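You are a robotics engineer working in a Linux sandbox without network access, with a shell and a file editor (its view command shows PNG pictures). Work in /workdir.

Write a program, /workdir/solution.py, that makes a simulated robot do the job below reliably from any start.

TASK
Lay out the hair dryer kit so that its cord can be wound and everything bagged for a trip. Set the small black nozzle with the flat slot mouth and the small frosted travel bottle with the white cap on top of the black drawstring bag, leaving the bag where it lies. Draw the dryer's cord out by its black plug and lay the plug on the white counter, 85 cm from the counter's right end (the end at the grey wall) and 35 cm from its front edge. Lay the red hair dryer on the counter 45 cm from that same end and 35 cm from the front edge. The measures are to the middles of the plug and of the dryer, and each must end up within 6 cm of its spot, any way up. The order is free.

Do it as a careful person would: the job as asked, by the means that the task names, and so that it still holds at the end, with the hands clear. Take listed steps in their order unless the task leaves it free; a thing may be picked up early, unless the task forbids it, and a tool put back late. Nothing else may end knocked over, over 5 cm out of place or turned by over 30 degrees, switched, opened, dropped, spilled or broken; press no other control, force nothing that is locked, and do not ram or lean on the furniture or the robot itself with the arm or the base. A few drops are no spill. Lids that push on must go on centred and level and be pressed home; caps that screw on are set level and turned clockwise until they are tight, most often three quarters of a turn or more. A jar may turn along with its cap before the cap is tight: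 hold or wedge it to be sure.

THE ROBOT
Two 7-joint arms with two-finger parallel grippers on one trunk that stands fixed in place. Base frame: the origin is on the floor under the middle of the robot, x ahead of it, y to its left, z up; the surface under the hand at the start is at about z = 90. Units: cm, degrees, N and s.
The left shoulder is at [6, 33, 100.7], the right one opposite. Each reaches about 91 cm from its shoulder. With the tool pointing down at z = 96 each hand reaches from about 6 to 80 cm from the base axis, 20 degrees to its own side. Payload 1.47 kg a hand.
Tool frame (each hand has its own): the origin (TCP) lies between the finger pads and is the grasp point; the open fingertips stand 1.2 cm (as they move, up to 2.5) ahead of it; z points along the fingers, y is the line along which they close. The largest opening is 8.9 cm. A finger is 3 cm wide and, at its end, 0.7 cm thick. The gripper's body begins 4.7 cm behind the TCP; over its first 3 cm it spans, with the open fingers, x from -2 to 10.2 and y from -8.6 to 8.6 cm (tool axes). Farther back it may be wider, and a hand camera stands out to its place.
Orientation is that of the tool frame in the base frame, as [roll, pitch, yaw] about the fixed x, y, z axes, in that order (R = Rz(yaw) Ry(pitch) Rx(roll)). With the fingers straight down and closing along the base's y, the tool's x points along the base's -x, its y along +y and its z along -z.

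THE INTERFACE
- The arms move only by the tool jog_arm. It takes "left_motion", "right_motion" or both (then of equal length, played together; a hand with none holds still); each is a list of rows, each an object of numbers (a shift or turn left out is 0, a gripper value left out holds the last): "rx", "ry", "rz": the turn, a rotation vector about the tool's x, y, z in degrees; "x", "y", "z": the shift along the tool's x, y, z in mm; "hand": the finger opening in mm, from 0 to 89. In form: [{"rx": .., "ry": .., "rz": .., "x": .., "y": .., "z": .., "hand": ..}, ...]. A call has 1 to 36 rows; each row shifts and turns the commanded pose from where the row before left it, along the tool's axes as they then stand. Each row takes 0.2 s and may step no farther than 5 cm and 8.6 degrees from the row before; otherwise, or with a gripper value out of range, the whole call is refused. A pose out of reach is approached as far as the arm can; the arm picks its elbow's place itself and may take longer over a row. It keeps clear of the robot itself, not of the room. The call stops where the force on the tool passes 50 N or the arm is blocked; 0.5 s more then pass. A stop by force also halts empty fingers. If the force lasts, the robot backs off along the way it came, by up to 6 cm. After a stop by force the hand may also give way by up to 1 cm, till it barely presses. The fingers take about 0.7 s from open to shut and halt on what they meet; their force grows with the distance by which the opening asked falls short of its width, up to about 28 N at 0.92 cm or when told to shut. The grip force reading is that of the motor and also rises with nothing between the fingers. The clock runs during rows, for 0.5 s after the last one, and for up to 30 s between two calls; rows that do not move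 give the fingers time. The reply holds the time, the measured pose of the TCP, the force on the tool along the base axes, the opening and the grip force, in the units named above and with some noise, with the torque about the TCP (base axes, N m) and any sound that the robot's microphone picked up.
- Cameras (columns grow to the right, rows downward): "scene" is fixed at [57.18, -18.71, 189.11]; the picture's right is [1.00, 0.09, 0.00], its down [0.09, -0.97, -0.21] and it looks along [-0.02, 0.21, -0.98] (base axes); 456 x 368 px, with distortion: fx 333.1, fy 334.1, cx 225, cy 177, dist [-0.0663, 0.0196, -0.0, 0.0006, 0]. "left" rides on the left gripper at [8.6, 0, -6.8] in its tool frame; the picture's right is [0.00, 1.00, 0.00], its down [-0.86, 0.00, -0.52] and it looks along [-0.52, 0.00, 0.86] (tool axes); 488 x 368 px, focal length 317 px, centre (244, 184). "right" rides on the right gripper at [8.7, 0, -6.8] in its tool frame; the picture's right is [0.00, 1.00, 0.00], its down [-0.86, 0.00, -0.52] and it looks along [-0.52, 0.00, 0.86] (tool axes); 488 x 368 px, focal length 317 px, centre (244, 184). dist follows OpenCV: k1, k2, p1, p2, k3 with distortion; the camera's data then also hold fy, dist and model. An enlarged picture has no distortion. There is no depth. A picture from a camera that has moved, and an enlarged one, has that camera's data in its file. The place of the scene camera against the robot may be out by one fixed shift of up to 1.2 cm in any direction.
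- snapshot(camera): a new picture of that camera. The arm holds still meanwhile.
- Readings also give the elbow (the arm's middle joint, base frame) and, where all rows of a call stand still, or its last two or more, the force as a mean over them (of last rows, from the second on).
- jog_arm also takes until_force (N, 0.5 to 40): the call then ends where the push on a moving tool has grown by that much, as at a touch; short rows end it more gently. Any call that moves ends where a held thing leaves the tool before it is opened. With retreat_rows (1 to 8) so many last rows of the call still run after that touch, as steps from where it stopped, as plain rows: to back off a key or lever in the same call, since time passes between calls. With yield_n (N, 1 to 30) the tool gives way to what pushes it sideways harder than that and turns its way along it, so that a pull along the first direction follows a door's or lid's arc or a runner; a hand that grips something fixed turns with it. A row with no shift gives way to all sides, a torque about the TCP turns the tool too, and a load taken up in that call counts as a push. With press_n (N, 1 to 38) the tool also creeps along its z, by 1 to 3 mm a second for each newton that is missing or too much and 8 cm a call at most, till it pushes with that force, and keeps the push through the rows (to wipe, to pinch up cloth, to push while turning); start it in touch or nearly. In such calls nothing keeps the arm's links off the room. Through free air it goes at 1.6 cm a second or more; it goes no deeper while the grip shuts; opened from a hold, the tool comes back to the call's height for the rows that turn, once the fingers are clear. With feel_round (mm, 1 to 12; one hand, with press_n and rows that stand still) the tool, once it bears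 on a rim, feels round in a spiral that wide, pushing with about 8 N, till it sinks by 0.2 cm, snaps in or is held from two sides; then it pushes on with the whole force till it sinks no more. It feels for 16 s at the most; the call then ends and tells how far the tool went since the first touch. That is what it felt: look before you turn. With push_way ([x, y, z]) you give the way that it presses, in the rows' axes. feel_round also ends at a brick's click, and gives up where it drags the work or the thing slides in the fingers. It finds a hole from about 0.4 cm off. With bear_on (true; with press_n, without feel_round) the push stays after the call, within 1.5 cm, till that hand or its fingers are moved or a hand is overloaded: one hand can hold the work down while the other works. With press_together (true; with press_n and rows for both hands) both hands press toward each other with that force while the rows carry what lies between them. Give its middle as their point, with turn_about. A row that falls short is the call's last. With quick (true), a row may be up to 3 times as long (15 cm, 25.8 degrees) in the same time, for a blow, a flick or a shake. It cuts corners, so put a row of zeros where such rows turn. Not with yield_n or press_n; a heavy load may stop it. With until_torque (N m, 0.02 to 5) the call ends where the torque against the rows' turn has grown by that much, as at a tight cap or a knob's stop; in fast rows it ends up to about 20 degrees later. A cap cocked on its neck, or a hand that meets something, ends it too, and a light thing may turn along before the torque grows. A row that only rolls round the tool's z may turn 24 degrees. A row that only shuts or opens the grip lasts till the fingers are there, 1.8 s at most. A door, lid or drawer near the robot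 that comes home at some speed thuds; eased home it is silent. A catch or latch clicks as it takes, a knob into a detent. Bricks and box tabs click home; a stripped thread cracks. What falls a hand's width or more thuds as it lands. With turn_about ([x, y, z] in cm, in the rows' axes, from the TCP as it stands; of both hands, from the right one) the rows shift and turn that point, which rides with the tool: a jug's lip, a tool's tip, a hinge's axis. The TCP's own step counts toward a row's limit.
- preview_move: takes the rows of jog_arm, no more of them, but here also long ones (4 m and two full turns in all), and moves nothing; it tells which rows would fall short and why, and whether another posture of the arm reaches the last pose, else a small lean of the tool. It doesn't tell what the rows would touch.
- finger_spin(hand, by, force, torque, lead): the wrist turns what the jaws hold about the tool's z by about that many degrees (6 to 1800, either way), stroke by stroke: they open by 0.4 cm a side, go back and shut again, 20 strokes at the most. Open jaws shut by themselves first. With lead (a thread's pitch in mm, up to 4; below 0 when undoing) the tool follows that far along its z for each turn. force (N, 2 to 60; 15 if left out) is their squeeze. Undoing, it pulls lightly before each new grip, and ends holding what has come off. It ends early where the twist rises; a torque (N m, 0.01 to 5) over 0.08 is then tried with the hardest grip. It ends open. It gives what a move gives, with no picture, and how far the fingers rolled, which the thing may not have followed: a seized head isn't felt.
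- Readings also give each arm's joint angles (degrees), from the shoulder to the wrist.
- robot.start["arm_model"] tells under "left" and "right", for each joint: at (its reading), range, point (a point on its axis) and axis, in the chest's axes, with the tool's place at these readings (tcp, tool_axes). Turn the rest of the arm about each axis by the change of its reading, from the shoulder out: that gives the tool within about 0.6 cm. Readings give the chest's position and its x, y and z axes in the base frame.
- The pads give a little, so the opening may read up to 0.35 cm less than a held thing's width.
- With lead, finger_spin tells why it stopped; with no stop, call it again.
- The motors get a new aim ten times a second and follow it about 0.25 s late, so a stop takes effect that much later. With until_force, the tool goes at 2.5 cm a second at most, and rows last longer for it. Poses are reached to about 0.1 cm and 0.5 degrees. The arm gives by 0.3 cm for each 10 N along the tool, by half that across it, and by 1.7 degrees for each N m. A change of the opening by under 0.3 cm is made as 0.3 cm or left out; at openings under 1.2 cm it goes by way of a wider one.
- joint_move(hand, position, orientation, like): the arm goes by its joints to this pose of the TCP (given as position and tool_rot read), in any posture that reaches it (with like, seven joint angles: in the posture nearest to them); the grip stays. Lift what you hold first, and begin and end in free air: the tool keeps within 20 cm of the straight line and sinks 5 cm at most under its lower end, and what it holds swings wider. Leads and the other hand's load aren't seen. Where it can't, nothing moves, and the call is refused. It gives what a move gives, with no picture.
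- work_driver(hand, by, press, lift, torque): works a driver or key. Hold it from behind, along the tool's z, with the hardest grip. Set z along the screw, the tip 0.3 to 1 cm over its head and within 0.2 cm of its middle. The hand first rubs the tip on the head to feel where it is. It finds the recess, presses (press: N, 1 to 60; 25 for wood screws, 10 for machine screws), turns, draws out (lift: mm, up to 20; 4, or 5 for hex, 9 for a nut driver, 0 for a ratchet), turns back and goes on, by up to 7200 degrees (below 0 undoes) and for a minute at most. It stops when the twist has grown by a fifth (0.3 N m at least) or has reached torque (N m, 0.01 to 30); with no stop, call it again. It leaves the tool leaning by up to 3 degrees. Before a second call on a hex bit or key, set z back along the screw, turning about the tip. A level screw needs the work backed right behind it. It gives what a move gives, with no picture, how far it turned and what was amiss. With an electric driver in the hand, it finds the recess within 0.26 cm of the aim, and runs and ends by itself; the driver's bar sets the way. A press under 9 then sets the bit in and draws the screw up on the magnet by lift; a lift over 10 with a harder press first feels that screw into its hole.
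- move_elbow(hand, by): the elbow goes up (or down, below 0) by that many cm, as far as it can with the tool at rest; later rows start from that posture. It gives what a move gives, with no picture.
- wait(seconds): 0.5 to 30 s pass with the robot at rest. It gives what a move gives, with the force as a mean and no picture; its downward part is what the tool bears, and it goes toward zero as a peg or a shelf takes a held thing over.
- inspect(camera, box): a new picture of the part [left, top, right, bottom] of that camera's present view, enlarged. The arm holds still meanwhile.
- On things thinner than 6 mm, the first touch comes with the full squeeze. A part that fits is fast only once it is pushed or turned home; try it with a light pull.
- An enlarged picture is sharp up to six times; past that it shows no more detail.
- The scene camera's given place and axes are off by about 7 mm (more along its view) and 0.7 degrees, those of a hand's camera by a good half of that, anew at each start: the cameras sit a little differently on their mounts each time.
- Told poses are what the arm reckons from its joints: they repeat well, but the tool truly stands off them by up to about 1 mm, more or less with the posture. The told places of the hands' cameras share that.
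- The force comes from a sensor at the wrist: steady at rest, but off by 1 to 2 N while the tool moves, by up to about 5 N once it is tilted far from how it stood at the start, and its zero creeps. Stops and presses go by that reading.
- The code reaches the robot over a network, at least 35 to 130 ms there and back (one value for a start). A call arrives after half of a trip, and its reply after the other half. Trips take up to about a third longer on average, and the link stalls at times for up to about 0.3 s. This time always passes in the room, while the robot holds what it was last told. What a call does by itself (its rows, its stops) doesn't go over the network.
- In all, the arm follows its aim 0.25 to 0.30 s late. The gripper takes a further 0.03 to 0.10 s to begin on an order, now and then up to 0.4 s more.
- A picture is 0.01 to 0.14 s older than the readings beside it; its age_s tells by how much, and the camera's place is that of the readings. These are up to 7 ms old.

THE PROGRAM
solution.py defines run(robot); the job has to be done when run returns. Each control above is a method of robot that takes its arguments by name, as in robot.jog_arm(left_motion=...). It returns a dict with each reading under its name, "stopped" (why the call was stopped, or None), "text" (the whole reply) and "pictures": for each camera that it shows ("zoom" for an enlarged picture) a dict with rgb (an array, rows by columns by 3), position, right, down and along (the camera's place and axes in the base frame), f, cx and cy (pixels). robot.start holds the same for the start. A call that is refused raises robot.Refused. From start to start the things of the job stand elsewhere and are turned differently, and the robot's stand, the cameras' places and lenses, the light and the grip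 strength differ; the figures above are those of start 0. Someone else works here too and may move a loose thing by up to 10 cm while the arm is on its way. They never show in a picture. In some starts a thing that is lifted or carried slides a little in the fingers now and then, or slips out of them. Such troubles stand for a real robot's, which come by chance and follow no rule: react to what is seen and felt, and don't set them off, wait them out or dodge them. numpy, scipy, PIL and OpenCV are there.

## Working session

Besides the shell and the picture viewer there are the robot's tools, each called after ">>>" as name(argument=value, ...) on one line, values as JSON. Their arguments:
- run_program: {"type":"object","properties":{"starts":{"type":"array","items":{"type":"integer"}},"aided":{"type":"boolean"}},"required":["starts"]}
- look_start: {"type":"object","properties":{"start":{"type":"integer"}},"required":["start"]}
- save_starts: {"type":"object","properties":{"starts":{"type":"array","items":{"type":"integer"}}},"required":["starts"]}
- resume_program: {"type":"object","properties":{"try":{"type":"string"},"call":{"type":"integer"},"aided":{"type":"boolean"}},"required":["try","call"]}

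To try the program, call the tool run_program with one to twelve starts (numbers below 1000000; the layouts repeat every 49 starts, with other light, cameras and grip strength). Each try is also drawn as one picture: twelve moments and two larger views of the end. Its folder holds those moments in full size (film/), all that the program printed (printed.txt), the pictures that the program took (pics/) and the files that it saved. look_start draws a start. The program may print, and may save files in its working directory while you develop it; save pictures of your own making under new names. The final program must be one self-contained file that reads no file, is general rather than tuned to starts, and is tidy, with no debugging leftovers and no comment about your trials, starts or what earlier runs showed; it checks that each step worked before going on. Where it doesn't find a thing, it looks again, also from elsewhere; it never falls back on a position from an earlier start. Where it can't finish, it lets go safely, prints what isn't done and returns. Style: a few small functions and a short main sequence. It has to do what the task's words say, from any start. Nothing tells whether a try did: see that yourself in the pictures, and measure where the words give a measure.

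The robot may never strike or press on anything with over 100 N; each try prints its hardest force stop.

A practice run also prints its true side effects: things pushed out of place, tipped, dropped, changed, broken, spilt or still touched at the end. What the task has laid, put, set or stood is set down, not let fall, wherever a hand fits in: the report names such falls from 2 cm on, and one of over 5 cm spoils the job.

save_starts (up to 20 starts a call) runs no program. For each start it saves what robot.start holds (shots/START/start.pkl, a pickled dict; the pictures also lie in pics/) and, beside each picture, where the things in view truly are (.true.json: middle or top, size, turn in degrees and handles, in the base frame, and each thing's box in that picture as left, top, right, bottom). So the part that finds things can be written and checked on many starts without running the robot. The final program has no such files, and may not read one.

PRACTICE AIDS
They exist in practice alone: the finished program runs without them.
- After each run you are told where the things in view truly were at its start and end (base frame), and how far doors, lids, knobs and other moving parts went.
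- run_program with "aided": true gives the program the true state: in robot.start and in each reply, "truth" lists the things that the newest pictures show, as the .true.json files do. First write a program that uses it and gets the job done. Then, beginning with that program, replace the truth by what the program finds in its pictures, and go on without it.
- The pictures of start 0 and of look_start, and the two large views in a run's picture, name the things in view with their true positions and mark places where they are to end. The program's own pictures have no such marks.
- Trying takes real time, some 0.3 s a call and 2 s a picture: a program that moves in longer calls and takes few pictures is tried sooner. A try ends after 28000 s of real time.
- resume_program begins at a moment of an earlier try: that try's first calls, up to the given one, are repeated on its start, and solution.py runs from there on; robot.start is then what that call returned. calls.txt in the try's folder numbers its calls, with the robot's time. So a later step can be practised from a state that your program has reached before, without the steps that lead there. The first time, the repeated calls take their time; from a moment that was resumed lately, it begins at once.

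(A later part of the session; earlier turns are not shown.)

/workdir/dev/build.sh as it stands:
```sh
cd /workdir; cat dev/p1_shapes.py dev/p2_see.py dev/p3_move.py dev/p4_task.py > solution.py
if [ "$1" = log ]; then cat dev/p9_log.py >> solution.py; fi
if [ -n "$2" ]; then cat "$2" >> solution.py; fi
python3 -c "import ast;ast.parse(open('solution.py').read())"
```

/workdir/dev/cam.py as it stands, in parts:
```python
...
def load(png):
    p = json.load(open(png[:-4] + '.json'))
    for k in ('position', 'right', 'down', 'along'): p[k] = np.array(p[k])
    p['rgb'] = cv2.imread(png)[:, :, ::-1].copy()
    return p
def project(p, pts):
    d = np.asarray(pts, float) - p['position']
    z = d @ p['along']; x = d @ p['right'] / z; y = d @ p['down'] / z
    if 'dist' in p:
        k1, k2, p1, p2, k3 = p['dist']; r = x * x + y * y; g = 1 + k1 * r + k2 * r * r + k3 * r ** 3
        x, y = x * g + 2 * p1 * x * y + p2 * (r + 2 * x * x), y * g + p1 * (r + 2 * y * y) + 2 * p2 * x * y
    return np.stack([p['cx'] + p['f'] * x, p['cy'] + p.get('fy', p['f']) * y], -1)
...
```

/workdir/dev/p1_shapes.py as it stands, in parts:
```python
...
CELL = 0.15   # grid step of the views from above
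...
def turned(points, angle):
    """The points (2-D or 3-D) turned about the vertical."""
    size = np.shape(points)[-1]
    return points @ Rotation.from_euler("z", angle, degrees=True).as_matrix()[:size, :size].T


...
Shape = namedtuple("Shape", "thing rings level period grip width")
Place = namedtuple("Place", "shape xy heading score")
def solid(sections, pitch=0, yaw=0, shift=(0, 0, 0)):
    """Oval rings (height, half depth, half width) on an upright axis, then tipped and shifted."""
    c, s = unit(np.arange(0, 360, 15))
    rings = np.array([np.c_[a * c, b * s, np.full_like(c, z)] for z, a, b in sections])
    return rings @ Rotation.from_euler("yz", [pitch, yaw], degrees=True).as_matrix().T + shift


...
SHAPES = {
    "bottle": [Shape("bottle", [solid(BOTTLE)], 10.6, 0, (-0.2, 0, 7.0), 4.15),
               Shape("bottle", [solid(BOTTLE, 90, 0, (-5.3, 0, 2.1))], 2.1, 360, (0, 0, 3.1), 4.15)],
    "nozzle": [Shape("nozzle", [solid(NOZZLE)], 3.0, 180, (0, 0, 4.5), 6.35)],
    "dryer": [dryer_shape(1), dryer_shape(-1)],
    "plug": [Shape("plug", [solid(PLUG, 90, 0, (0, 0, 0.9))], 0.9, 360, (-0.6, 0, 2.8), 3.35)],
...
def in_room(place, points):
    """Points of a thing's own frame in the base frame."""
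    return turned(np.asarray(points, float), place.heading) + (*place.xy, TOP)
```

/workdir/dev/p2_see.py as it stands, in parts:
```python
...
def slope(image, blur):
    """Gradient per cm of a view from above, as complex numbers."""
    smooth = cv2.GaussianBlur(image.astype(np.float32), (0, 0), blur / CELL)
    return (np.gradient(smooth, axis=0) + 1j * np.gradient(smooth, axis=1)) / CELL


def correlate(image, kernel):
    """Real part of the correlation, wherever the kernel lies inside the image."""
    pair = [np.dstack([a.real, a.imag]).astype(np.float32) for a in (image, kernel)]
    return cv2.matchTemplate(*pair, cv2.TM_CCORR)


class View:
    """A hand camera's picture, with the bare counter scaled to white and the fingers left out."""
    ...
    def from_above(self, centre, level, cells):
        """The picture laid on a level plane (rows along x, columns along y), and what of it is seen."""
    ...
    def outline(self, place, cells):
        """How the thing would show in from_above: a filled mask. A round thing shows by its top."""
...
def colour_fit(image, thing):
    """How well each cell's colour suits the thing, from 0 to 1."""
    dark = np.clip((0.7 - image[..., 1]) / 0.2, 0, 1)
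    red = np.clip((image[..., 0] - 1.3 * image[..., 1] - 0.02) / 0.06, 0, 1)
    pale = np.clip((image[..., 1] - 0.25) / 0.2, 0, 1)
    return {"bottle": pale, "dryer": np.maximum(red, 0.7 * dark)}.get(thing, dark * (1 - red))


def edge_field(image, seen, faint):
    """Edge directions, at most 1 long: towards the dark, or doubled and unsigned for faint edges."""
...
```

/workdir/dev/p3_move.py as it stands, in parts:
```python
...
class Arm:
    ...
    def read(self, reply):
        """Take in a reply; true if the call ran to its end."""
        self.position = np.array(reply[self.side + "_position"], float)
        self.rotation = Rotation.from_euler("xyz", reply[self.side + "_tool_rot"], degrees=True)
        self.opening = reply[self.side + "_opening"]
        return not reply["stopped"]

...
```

```bash
cd /workdir; export OMP_NUM_THREADS=1; sh dev/build.sh no; cat > dev/lib.py <<'EOF'
import sys, json, glob, os, cv2, numpy as np
sys.path.insert(0, '/workdir/dev'); 
src = ''.join(open('/workdir/dev/%s.py' % f).read() for f in ('p1_shapes', 'p2_see', 'p3_move', 'p4_task'))
exec(compile(src, 'sol', 'exec'))
import cam
NAME = {'bottle': 'travel bottle', 'nozzle': 'concentrator nozzle', 'dryer': 'hair dryer', 'plug': 'hair dryer plug'}
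OFF = {'bottle': 0, 'nozzle': -90, 'dryer': -7, 'plug': -90}
def frames(run):
    """(png, picture, truth dict) for each snapshot of an aided run"""
    log = json.load(open(run + '/truthlog.json')); out = []
    pics = [f for f in sorted(glob.glob(run + '/pics/*.png')) if 'scene' not in f]
    P = [(f, cam.load(f)) for f in pics]
    for e in log:
        f, p = min(P, key=lambda fp: np.linalg.norm(fp[1]['position'] - e['eye']) + 1e-4 * abs(int(os.path.basename(fp[0])[:3]) - e['call']))
        out.append((f, p, {t['name']: t for t in e['truth']}, e['call']))
    return out
def overlay(p, place, im=None, col=(0, 255, 0), k=1):
    im = cv2.resize(p['rgb'][:, :, ::-1], None, fx=k, fy=k, interpolation=cv2.INTER_CUBIC) if im is None else im
    m = np.zeros(im.shape[:2], np.uint8)
    for rings in place.shape.rings:
        uv = np.rint(((cam.project(p, in_room(place, rings)) + .5) * k - .5) * 16).astype(np.int32)
        for part in np.hstack([uv[:-1], uv[1:]]): cv2.fillConvexPoly(m, cv2.convexHull(np.ascontiguousarray(part)), 1, shift=4)
    cv2.drawContours(im, cv2.findContours(m, cv2.RETR_LIST, cv2.CHAIN_APPROX_NONE)[0], -1, col, 1)
    return im
EOF
ls runs/010_start43/pics | head -80 | tr '\n' ' '; cat > /tmp/a.py <<'EOF'
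exec(open('/workdir/dev/lib.py').read())
ims=[]
for run in ('runs/010_start43','runs/010_start1','runs/010_start32'):
    for f,p,T,c in frames(run):
        t=T.get('hair dryer')
        if not t: continue
        uv=cam.project(p,t['centre'])
        d=np.linalg.norm(p['position']-t['centre'])
        if 120<uv[0]<370 and 80<uv[1]<290 and d<42:
            print(f,c,round(d),t['centre'],t['yaw'],t['tilt'])
            pl=Place(SHAPES['dryer'][0],np.array(t['centre'][:2]),t['yaw']-7,0)
            ims.append(overlay(p,pl))
ims=ims[:12]
while len(ims)%3: ims.append(ims[0]*0)
cv2.imwrite('/tmp/m.png',np.vstack([np.hstack(ims[i:i+3]) for i in range(0,len(ims),3)]))
EOF
python3 /tmp/a.py
```

```text
000_left.json 000_left.png 000_right.json 000_right.png 000_scene.json 000_scene.png 004_right.json 004_right.png 006_right.json 006_right.png 009_left.json 009_left.png 013_right.json 013_right.png 017_right.json 017_right.png 022_left.json 022_left.png 025_left.json 025_left.png 028_left.json 028_left.png 032_left.json 032_left.png 037_left.json 037_left.png 039_left.json 039_left.png 049_left.json 049_left.png 059_left.json 059_left.png 064_left.json 064_left.png 069_left.json 069_left.png 071_left.json 071_left.png 081_left.json 081_left.png 091_left.json 091_left.png 097_right.json 097_right.png 102_right.json 102_right.png 104_right.json 104_right.png 114_right.json 114_right.png 123_right.json 123_right.png 128_left.json 128_left.png 131_left.json 131_left.png 136_left.json 136_left.png 138_left.json 138_left.png 148_left.json 148_left.png 157_left.json 157_left.png 161_left.json 161_left.png 165_left.json 165_left.png 171_right.json 171_right.png 177_left.json 177_left.png runs/010_start43/pics/017_right.png 14 30 [55.0, -23.6, 92.1] 130.0 98
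runs/010_start43/pics/097_right.png 80 30 [55.0, -23.6, 92.1] 130.0 98
runs/010_start43/pics/102_right.png 84 27 [55.0, -23.6, 92.1] 130.0 98
runs/010_start43/pics/104_right.png 86 22 [55.0, -23.6, 92.1] 130.0 98
runs/010_start43/pics/123_right.png 102 30 [54.7, -10.0, 92.3] 116.0 98
runs/010_start43/pics/171_right.png 144 30 [54.6, -9.9, 92.1] 116.0 98
runs/010_start1/pics/017_right.png 14 30 [50.0, -23.6, 92.1] 130.0 98
runs/010_start1/pics/099_right.png 80 30 [50.0, -23.6, 92.1] 130.0 98
runs/010_start1/pics/104_right.png 84 26 [50.0, -23.6, 92.1] 130.0 98
runs/010_start1/pics/108_right.png 88 27 [50.0, -23.6, 92.1] 130.0 98
runs/010_start1/pics/113_right.png 92 30 [50.0, -23.6, 92.1] 130.0 98
runs/010_start1/pics/117_right.png 96 26 [50.0, -23.6, 92.1] 130.0 98
runs/010_start1/pics/122_right.png 100 27 [50.0, -23.6, 92.1] 130.0 98
runs/010_start1/pics/127_right.png 104 30 [50.0, -23.6, 92.1] 130.0 98
runs/010_start1/pics/131_right.png 108 27 [50.0, -23.6, 92.1] 130.0 98
runs/010_start1/pics/134_right.png 110 22 [50.0, -23.6, 92.1] 130.0 98
runs/010_start1/pics/138_right.png 114 30 [50.0, -23.6, 92.1] 130.0 98
runs/010_start1/pics/143_right.png 118 27 [50.0, -23.6, 92.1] 130.0 98
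runs/010_start1/pics/147_right.png 122 27 [50.0, -23.6, 92.1] 130.0 98
runs/010_start1/pics/152_right.png 126 30 [50.0, -23.6, 92.1] 130.0 98
runs/010_start1/pics/156_right.png 130 26 [50.0, -23.6, 92.1] 130.0 98
runs/010_start1/pics/161_right.png 134 27 [50.0, -23.6, 92.1] 130.0 98
runs/010_start1/pics/165_right.png 138 30 [50.0, -23.6, 92.1] 130.0 98
runs/010_start1/pics/170_right.png 142 26 [50.0, -23.6, 92.1] 130.0 98
runs/010_start1/pics/174_right.png 146 27 [50.0, -23.6, 92.1] 130.0 98
runs/010_start1/pics/179_right.png 150 30 [50.0, -23.6, 92.1] 130.0 98
runs/010_start1/pics/183_right.png 154 26 [50.0, -23.6, 92.1] 130.0 98
runs/010_start1/pics/187_right.png 158 27 [50.0, -23.6, 92.1] 130.0 98
runs/010_start1/pics/192_right.png 162 30 [50.0, -23.6, 92.1] 130.0 98
runs/010_start1/pics/196_right.png 166 26 [50.0, -23.6, 92.1] 130.0 98
runs/010_start1/pics/199_right.png 168 23 [50.0, -23.6, 92.1] 130.0 98
runs/010_start1/pics/203_right.png 172 30 [50.0, -23.6, 92.1] 130.0 98
runs/010_start1/pics/249_right.png 214 31 [50.8, -17.4, 92.1] 101.0 98
runs/010_start1/pics/253_right.png 218 27 [50.8, -17.4, 92.1] 101.0 98
runs/010_start1/pics/258_right.png 222 30 [50.8, -17.4, 92.1] 101.0 98
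runs/010_start1/pics/262_right.png 226 27 [50.8, -17.4, 92.1] 101.0 98
runs/010_start1/pics/266_right.png 230 30 [50.8, -17.4, 92.1] 101.0 98
runs/010_start1/pics/271_right.png 234 27 [50.8, -17.4, 92.1] 101.0 98
runs/010_start1/pics/275_right.png 238 30 [50.8, -17.4, 92.1] 101.0 98
runs/010_start1/pics/279_right.png 242 27 [50.8, -17.4, 92.1] 101.0 98
runs/010_start1/pics/283_right.png 246 30 [50.8, -17.4, 92.1] 101.0 98
runs/010_start1/pics/288_right.png 250 27 [50.8, -17.4, 92.1] 101.0 98
runs/010_start1/pics/292_right.png 254 30 [50.8, -17.4, 92.1] 101.0 98
runs/010_start1/pics/296_right.png 258 27 [50.8, -17.4, 92.1] 101.0 98
runs/010_start1/pics/301_right.png 262 30 [50.8, -17.4, 92.1] 101.0 98
runs/010_start1/pics/305_right.png 266 27 [50.8, -17.4, 92.1] 101.0 98
runs/010_start1/pics/309_right.png 270 30 [50.8, -17.4, 92.1] 101.0 98
runs/010_start1/pics/313_right.png 274 27 [50.8, -17.4, 92.1] 101.0 98
runs/010_start1/pics/318_right.png 278 30 [50.8, -17.4, 92.1] 101.0 98
runs/010_start32/pics/017_right.png 14 30 [60.0, -23.6, 92.1] 130.0 98
runs/010_start32/pics/101_right.png 82 30 [60.0, -23.6, 92.1] 130.0 98
runs/010_start32/pics/106_right.png 86 27 [60.0, -23.6, 92.1] 130.0 98
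runs/010_start32/pics/108_right.png 88 22 [60.0, -23.6, 92.1] 130.0 98
runs/010_start32/pics/127_right.png 104 30 [59.7, -10.1, 92.2] 116.0 98
runs/010_start32/pics/174_right.png 146 30 [59.6, -10.1, 92.2] 117.0 98
```

View /tmp/m.png

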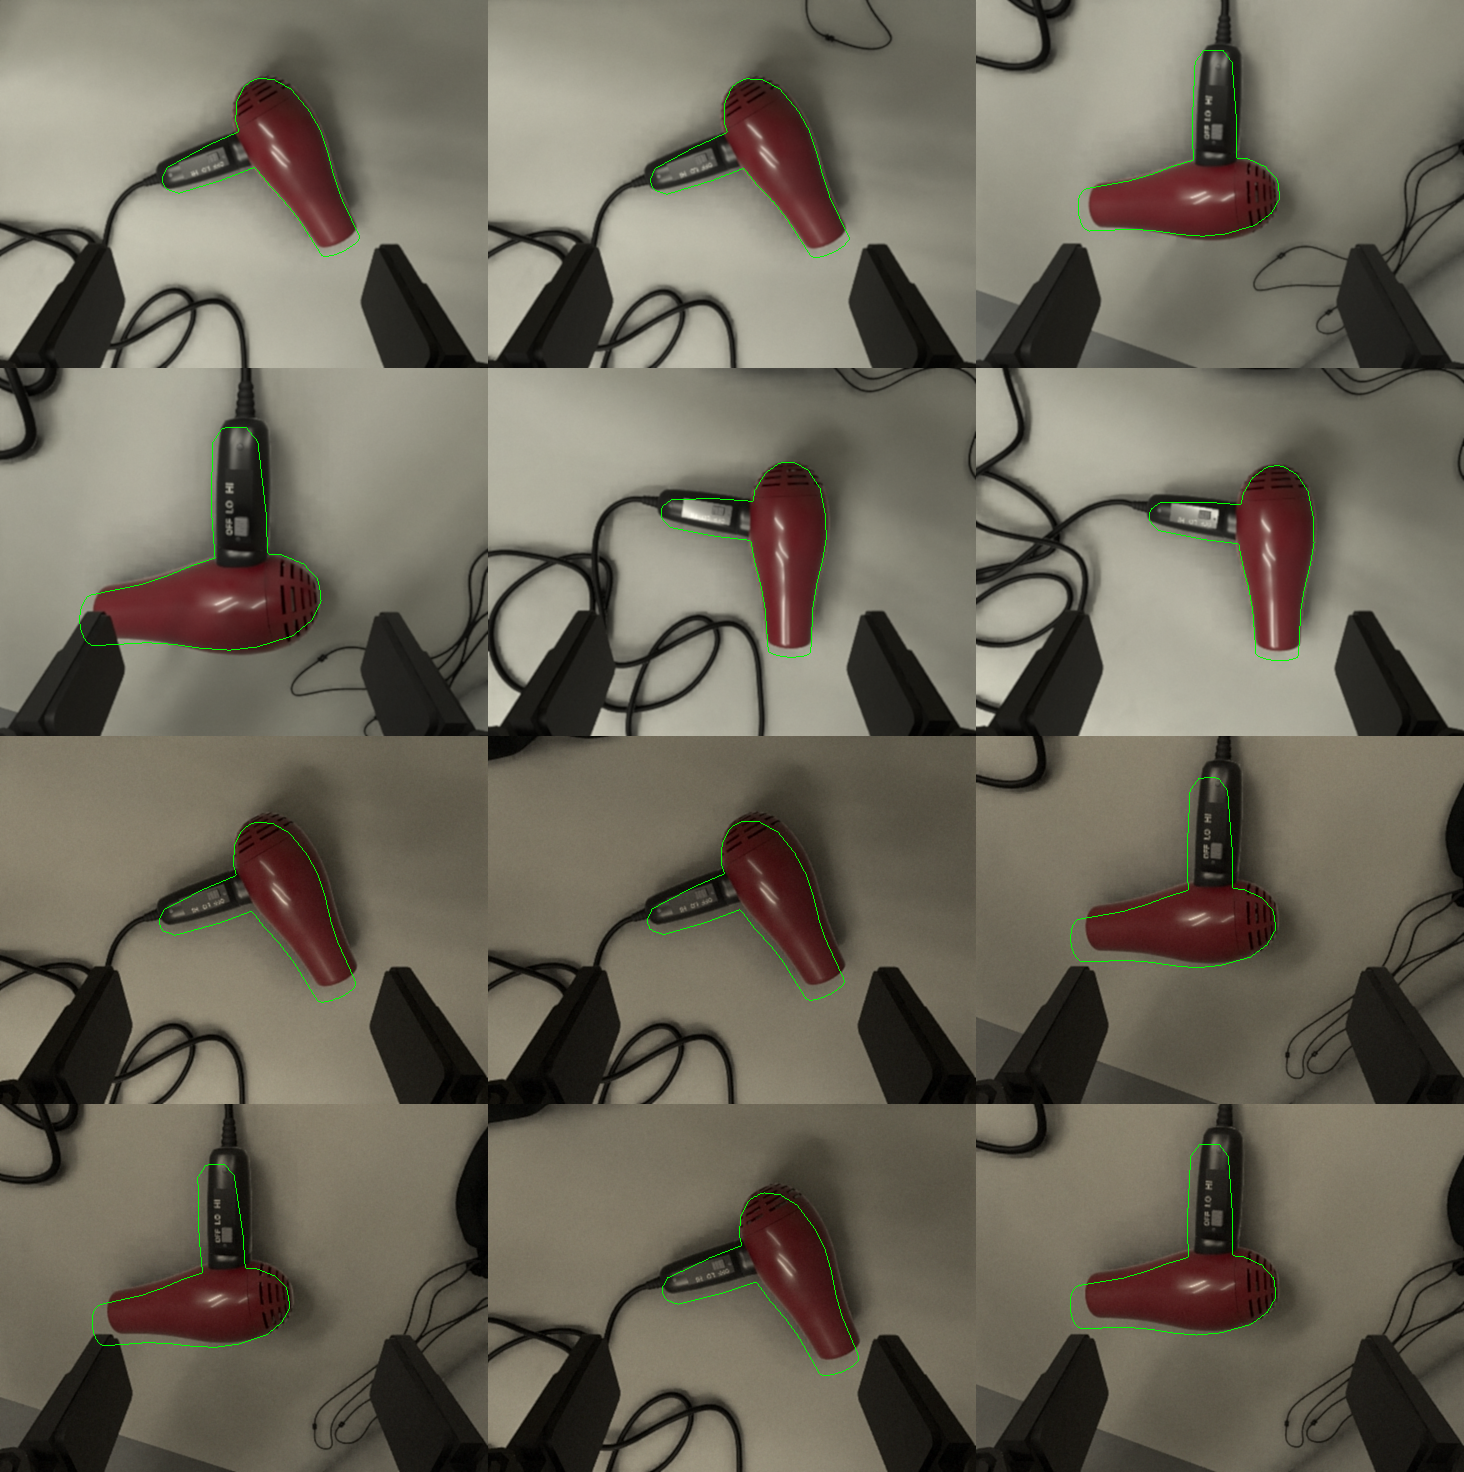

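```bash
cd /workdir; export OMP_NUM_THREADS=1; cat > /tmp/fit.py <<'EOF'
exec(open('/workdir/dev/lib.py').read())
cv2.setNumThreads(1)
pick={'runs/010_start43':(14,84,86,102),'runs/010_start1':(14,84,110,214,218),'runs/010_start32':(14,86,88,104)}
D=[]
for run,cs in pick.items():
    for f,p,T,c in frames(run):
        if c in cs:
            t=T['hair dryer']; v=View(p); xy=np.array(t['centre'][:2]); size=int(15/CELL); cells=8
            im,seen=v.from_above(xy,3.0,cells+size)
            D.append((p,v,xy,t['yaw']-7,edge_field(im,seen,False),colour_fit(im,'dryer'),size,cells))
def shape(P):
    b=[(P['b0'],0.9),(-7,P['r7']),(-5.5,P['r55']),(-3,P['r3']),(-1,P['r1']),(1,P['rp1']),(3,P['rp3']),(5,P['rp5']),(P['b1'],P['re'])]
    h=[(-3.5,1.5,P['w0']),(0,1.5,P['w1']),(P['h1'],1.4,P['w2']),(P['h1']+0.5,0.9,P['w3'])]
    rings=[solid([(z,r,r) for z,r in b],90,P['by'],(-4.9,-1.0,3.3)),solid(h,98,P['hy'],(1.8,P['hs'],P['hz']))]
    return Shape('dryer',rings,3.0,360,(1.8,-3.4,3.4),3.5)
def ev(P,show=False):
    s=shape(P); tot=[]
    for p,v,xy,h,E,C,size,cells in D:
        best=(0,)
        for dh in (-1.5,0,1.5):
            mask=v.outline(Place(s,xy,h+dh,0),size); rim=slope(mask,0.13)
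            e=correlate(E,rim/abs(rim).sum()); k=np.unravel_index(e.argmax(),e.shape)
            if e[k]>best[0]: best=(e[k],correlate(C,mask/mask.sum())[k] if show else 0,turned((np.array(k)-cells)*CELL,-h),dh)
        tot.append(best[0])
        if show: print(np.round(best[0],2),np.round(best[1],2),np.round(best[2],2),best[3])
    return np.mean(tot)
P=dict(b0=-7.9,r7=2,r55=2.9,r3=3.35,r1=3.35,rp1=3,rp3=2.5,rp5=2.15,b1=8.1,re=1.9,w0=1.75,w1=1.75,h1=5.0,w2=1.5,w3=1.0,by=97,hy=0,hs=-3.4,hz=2.5)
best=ev(P,True); print(best)
for step in (0.2,0.1):
  for it in range(2):
    for k in P:
        for sg in (1,-1):
            while True:
                Q=dict(P); Q[k]+=sg*step*(8 if k in('by','hy') else 1); e=ev(Q)
                if e>best+5e-4: P,best=Q,e
                else: break
    print(round(best,3),{k:round(v,2) for k,v in P.items()},flush=True)
ev(P,True)
EOF
time python3 /tmp/fit.py
```

```text
0.7 0.85 [-0.04 -0.33] -1.5
0.69 0.87 [-0.16 -0.25] -1.5
0.58 0.87 [-0.08 -0.13] -1.5
0.76 0.8 [ 0.04 -0.33] -1.5
0.7 0.86 [-0.49 -0.75] -1.5
0.7 0.87 [ 0.8 -0.7] -1.5
0.52 0.86 [ 0.67 -0.62] -1.5
0.67 0.82 [-0.21 -0.89] 0
0.59 0.81 [ 0.58 -0.34] -1.5
0.7 0.86 [-0.04 -0.33] 0
0.71 0.88 [ 0.25 -0.16] -1.5
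0.59 0.87 [ 0.25 -0.16] -1.5
0.77 0.81 [ 0.04 -0.33] -1.5
0.6674299
0.73 {'b0': -7.3, 'r7': 1.8, 'r55': 2.9, 'r3': 3.35, 'r1': 3.35, 'rp1': 2.8, 'rp3': 2.3, 'rp5': 2.15, 'b1': 8.1, 're': 1.7, 'w0': 1.55, 'w1': 1.55, 'h1': 5.0, 'w2': 1.5, 'w3': 1.0, 'by': 97, 'hy': -3.2, 'hs': -3.4, 'hz': 2.5}
0.734 {'b0': -7.5, 'r7': 1.8, 'r55': 2.9, 'r3': 3.35, 'r1': 3.35, 'rp1': 2.8, 'rp3': 2.3, 'rp5': 2.15, 'b1': 8.3, 're': 1.7, 'w0': 1.55, 'w1': 1.55, 'h1': 5.0, 'w2': 1.5, 'w3': 1.0, 'by': 97, 'hy': -3.2, 'hs': -3.4, 'hz': 2.5}
0.737 {'b0': -7.5, 'r7': 1.8, 'r55': 2.9, 'r3': 3.35, 'r1': 3.35, 'rp1': 2.8, 'rp3': 2.3, 'rp5': 2.05, 'b1': 8.3, 're': 1.7, 'w0': 1.55, 'w1': 1.55, 'h1': 5.0, 'w2': 1.4, 'w3': 0.9, 'by': 97, 'hy': -3.2, 'hs': -3.4, 'hz': 2.5}
0.737 {'b0': -7.5, 'r7': 1.8, 'r55': 2.9, 'r3': 3.35, 'r1': 3.35, 'rp1': 2.8, 'rp3': 2.3, 'rp5': 2.05, 'b1': 8.3, 're': 1.7, 'w0': 1.55, 'w1': 1.55, 'h1': 5.0, 'w2': 1.4, 'w3': 0.9, 'by': 97, 'hy': -3.2, 'hs': -3.4, 'hz': 2.5}
0.77 0.87 [-0.04 -0.33] 0
0.73 0.89 [-0.08 -0.13] -1.5
0.61 0.89 [-0.08 -0.13] -1.5
0.81 0.82 [ 0.04 -0.33] -1.5
0.77 0.88 [-0.49 -0.75] 0
0.79 0.88 [ 0.75 -0.49] -1.5
0.62 0.88 [ 0.75 -0.49] -1.5
0.76 0.84 [-0.21 -0.89] 1.5
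0.73 0.84 [ 0.73 -0.35] -1.5
0.78 0.87 [-0.04 -0.33] 0
0.76 0.89 [ 0.25 -0.16] -1.5
0.64 0.89 [ 0.25 -0.16] -1.5
0.81 0.82 [ 0.04 -0.33] 0
real	0m20.926s
user	0m20.820s
sys	0m0.080s
```

```bash
cd /workdir; export OMP_NUM_THREADS=1; python3 - <<'EOF'
import cv2,numpy as np,glob
ims=[]
for s in (0,1,2,3,4,5,6,7,18,32,33,43):
    im=cv2.imread('shots/%d/pics/000_right.png'%s)
    a=cv2.resize(im[215:295,60:160],None,fx=2.4,fy=2.4,interpolation=cv2.INTER_CUBIC); b=cv2.resize(im[215:295,328:428],None,fx=2.4,fy=2.4,interpolation=cv2.INTER_CUBIC)
    x=np.hstack([a,b]); x=(255*(x/255.)**.6).astype('u1'); cv2.putText(x,str(s),(4,16),0,.5,(0,255,255)); ims.append(x)
cv2.imwrite('/tmp/m.png',np.vstack([np.hstack(ims[i:i+3]) for i in range(0,12,3)]))
EOF
cat shots/1/pics/000_right.json; ls shots/1 shots/1/pics
```

```text
{"position": [22.06, -9.39, 132.63], "right": [0.0004, 1.0, -0.0017], "down": [0.8561, 0.0004, 0.5168], "along": [0.5168, -0.0017, -0.8561], "f": 316.7, "cx": 244.0, "cy": 184.0, "age_s": 0.049}shots/1:
pics
start.pkl

shots/1/pics:
000_left.json
000_left.png
000_left.true.json
000_right.json
000_right.png
000_right.true.json
000_scene.json
000_scene.png
000_scene.true.json
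```

View /tmp/m.png

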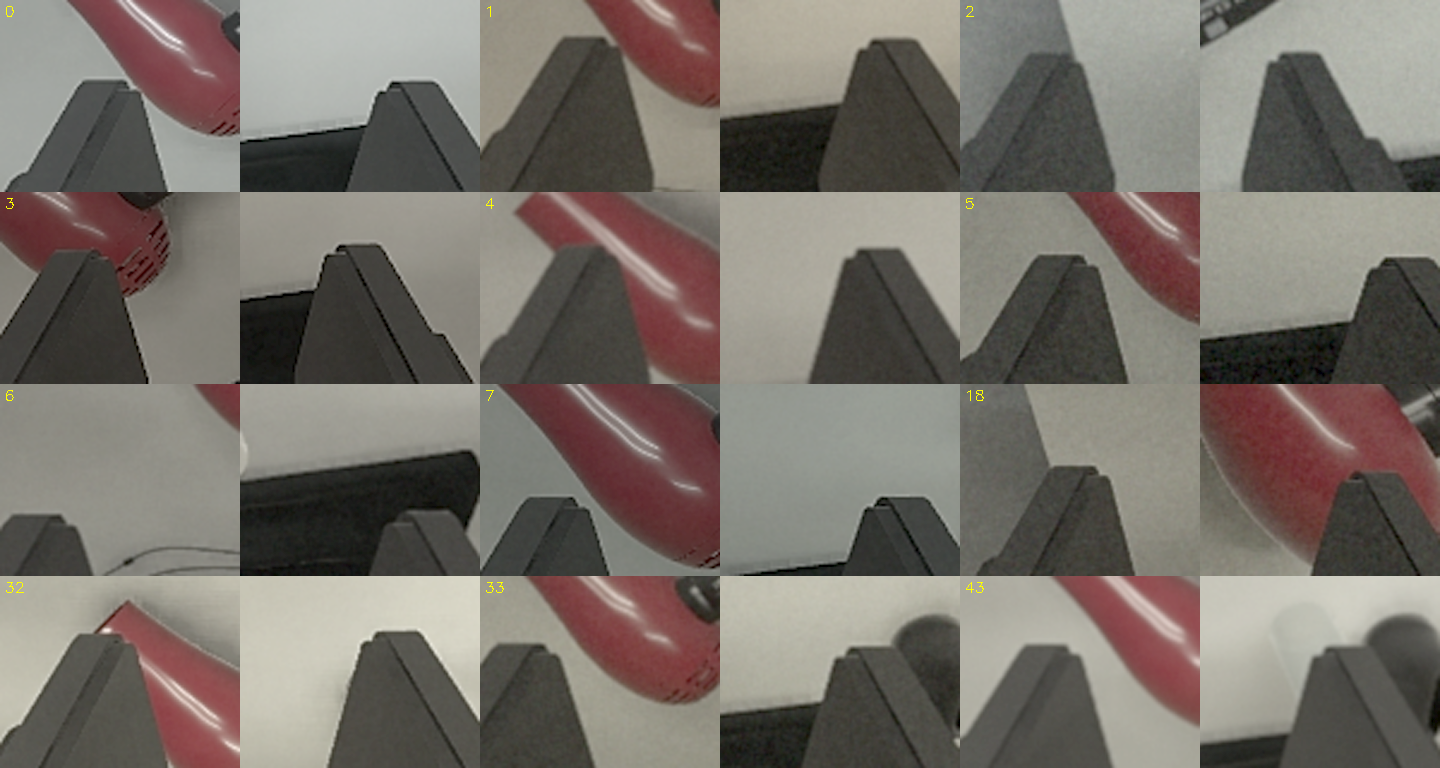

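```bash
cd /workdir; export OMP_NUM_THREADS=1; cat > /tmp/tip.py <<'EOF'
exec(open('/workdir/dev/lib.py').read())
import pickle
def fingertips(grey):
    mask = cv2.fillConvexPoly(np.zeros((60, 80), np.uint8), np.array([(31, 10), (49, 10), (55, 14), (68, 59), (0, 59)]), 1)
    rim = slope(mask, 0.15)[:45]
    pixels = []; sc=[]
    for flip in (1, -1):
        edges = -slope(np.log(grey[195:, ::flip][:, :200] + 0.1), 0.15)
        scores = correlate(edges / np.hypot(abs(edges), 0.3), rim / abs(rim).sum())
        row, column = np.unravel_index(scores.argmax(), scores.shape)
        pixels.append((np.arange(grey.shape[1])[::flip][column + 40], row + 205)); sc.append(scores.max())
    return np.array(pixels), min(sc)
R=[]
for s in range(51):
    if not os.path.exists('shots/%d/start.pkl'%s): continue
    st=pickle.load(open('shots/%d/start.pkl'%s,'rb'))
    for side in ('left','right'):
        p=st['pictures'][side]; v=View(p)
        px,sc=fingertips(v.rgb.max(axis=2))
        rot=Rotation.from_euler('xyz',st[side+'_tool_rot'],degrees=True)
        eye=rot.inv().apply(v.eye-np.array(st[side+'_position']))
        rays=rot.inv().apply(np.c_[(px-v.middle)/v.f,[1,1]]@v.axes)
        tips=eye+rays*((1.2-eye[2])/rays[:,2:])
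        R.append(np.r_[s,sc,v.f,eye,px.ravel(),tips.ravel(),st[side+'_opening']])
R=np.array(R); np.set_printoptions(linewidth=200,suppress=True,precision=2)
print(R[:24]); print(np.median(R,0)); print(R.std(0)); print(R.min(0)); print(R.max(0)); print(np.sort(R[:,1])[:12])
print(np.mean(R[R[:,1]>.6],0))
EOF
python3 /tmp/tip.py
```

```text
[[  0.     0.62 316.7    8.65   0.08  -6.71  87.   255.   404.   256.     1.1   -5.22   1.2    1.05   5.48   1.2    8.88]
 [  0.     0.65 316.7    8.57  -0.03  -6.88 102.   250.   401.   249.     1.09  -4.86   1.2    1.13   5.3    1.2    8.88]
 [  1.     0.65 316.7    8.73   0.02  -6.76  80.   253.   404.   269.     1.2   -5.51   1.2    0.46   5.63   1.2    8.87]
 [  1.     0.83 316.7    8.57   0.04  -6.86 102.   231.   401.   231.     1.91  -4.62   1.2    1.92   5.14   1.2    8.87]
 [  2.     0.81 316.7    8.69   0.08  -6.72 107.   235.   413.   232.     1.99  -4.34   1.2    2.11   5.53   1.2    8.87]
 [  2.     0.79 316.7    8.57  -0.    -6.9   96.   238.   370.   242.     1.59  -4.92   1.2    1.41   4.24   1.2    8.87]
 [  3.     0.83 316.7    8.64  -0.09  -6.72  81.   243.   398.   244.     1.59  -5.44   1.2    1.54   5.     1.2    8.87]
 [  3.     0.65 316.7    8.75   0.02  -6.86  91.   240.   376.   237.     1.71  -5.06   1.2    1.84   4.4    1.2    8.87]
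 [  4.     0.77 316.7    8.69   0.03  -6.71  96.   246.   371.   246.     1.53  -4.88   1.2    1.51   4.22   1.2    8.87]
 [  4.     0.93 316.7    8.63   0.01  -6.85 102.   238.   394.   239.     1.69  -4.68   1.2    1.63   4.99   1.2    8.87]
 [  5.     0.71 316.7    8.59   0.05  -6.75  98.   247.   388.   249.     1.35  -4.8    1.2    1.24   4.88   1.2    8.88]
 [  5.     0.74 316.7    8.7   -0.07  -6.84 101.   241.   415.   241.     1.62  -4.81   1.2    1.6    5.65   1.2    8.88]
 [  6.     0.92 316.7    8.63  -0.1   -6.72  97.   258.   406.   255.     0.87  -5.1    1.2    1.05   5.39   1.2    8.89]
 [  6.     0.44 316.7    8.73   0.04  -6.87  75.   268.   441.   316.     0.35  -5.97   1.2   -2.25   7.86   1.2    8.89]
 [  7.     0.74 316.7    8.57  -0.06  -6.72  95.   256.   395.   253.     0.91  -5.12   1.2    1.06   5.02   1.2    8.88]
 [  7.     0.51 316.7    8.77  -0.03  -6.89  89.   262.   404.   261.     0.67  -5.47   1.2    0.72   5.58   1.2    8.88]
 [  8.     0.91 316.7    8.62   0.11  -6.73  84.   239.   390.   239.     1.75  -5.12   1.2    1.74   4.87   1.2    8.88]
 [  8.     0.49 316.7    8.6   -0.1   -6.89  90.   249.   372.   250.     1.14  -5.33   1.2    1.09   4.27   1.2    8.88]
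 [  9.     0.72 316.7    8.71   0.11  -6.72  86.   217.   384.   245.     2.73  -4.81   1.2    1.59   4.73   1.2    8.87]
 [  9.     0.74 316.7    8.56  -0.04  -6.89  94.   256.   377.   257.     0.77  -5.22   1.2    0.74   4.57   1.2    8.87]
 [ 10.     0.7  316.7    8.66   0.08  -6.73 153.   206.   385.   246.     3.06  -2.72   1.2    1.44   4.75   1.2    8.88]
 [ 10.     0.7  316.7    8.55  -0.03  -6.89  99.   251.   394.   250.     0.98  -5.02   1.2    1.04   5.07   1.2    8.88]
 [ 11.     0.89 316.7    8.57   0.06  -6.71 109.   241.   402.   238.     1.61  -4.36   1.2    1.73   5.2    1.2    8.88]
 [ 11.     0.53 316.7    8.64  -0.11  -6.91  93.   241.   386.   245.     1.52  -5.17   1.2    1.34   4.69   1.2    8.88]]
[ 24.5    0.75 316.7    8.66  -0.    -6.76  95.5  246.   394.   245.     1.42  -4.94   1.2    1.42   4.97   1.2    8.88]
[14.69  0.15  0.    0.08  0.06  0.08 14.13 11.98 15.78 17.72  0.55  0.54  0.    0.87  0.68  0.    0.01]
[  0.     0.41 316.7    8.55  -0.12  -6.92  67.   205.   351.   205.     0.27  -6.04   1.2   -3.5    3.38   1.2    8.87]
[ 50.     0.93 316.7    8.97   0.11  -6.61 159.   271.   447.   333.     3.07  -2.62   1.2    3.11   8.38   1.2    8.9 ]
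[0.41 0.42 0.44 0.45 0.47 0.48 0.49 0.5  0.51 0.51 0.53 0.54]
[ 24.33   0.8  316.7    8.67  -0.    -6.78  97.8  243.62 392.42 243.08   1.52  -4.87   1.2    1.54   4.93   1.2    8.88]
```

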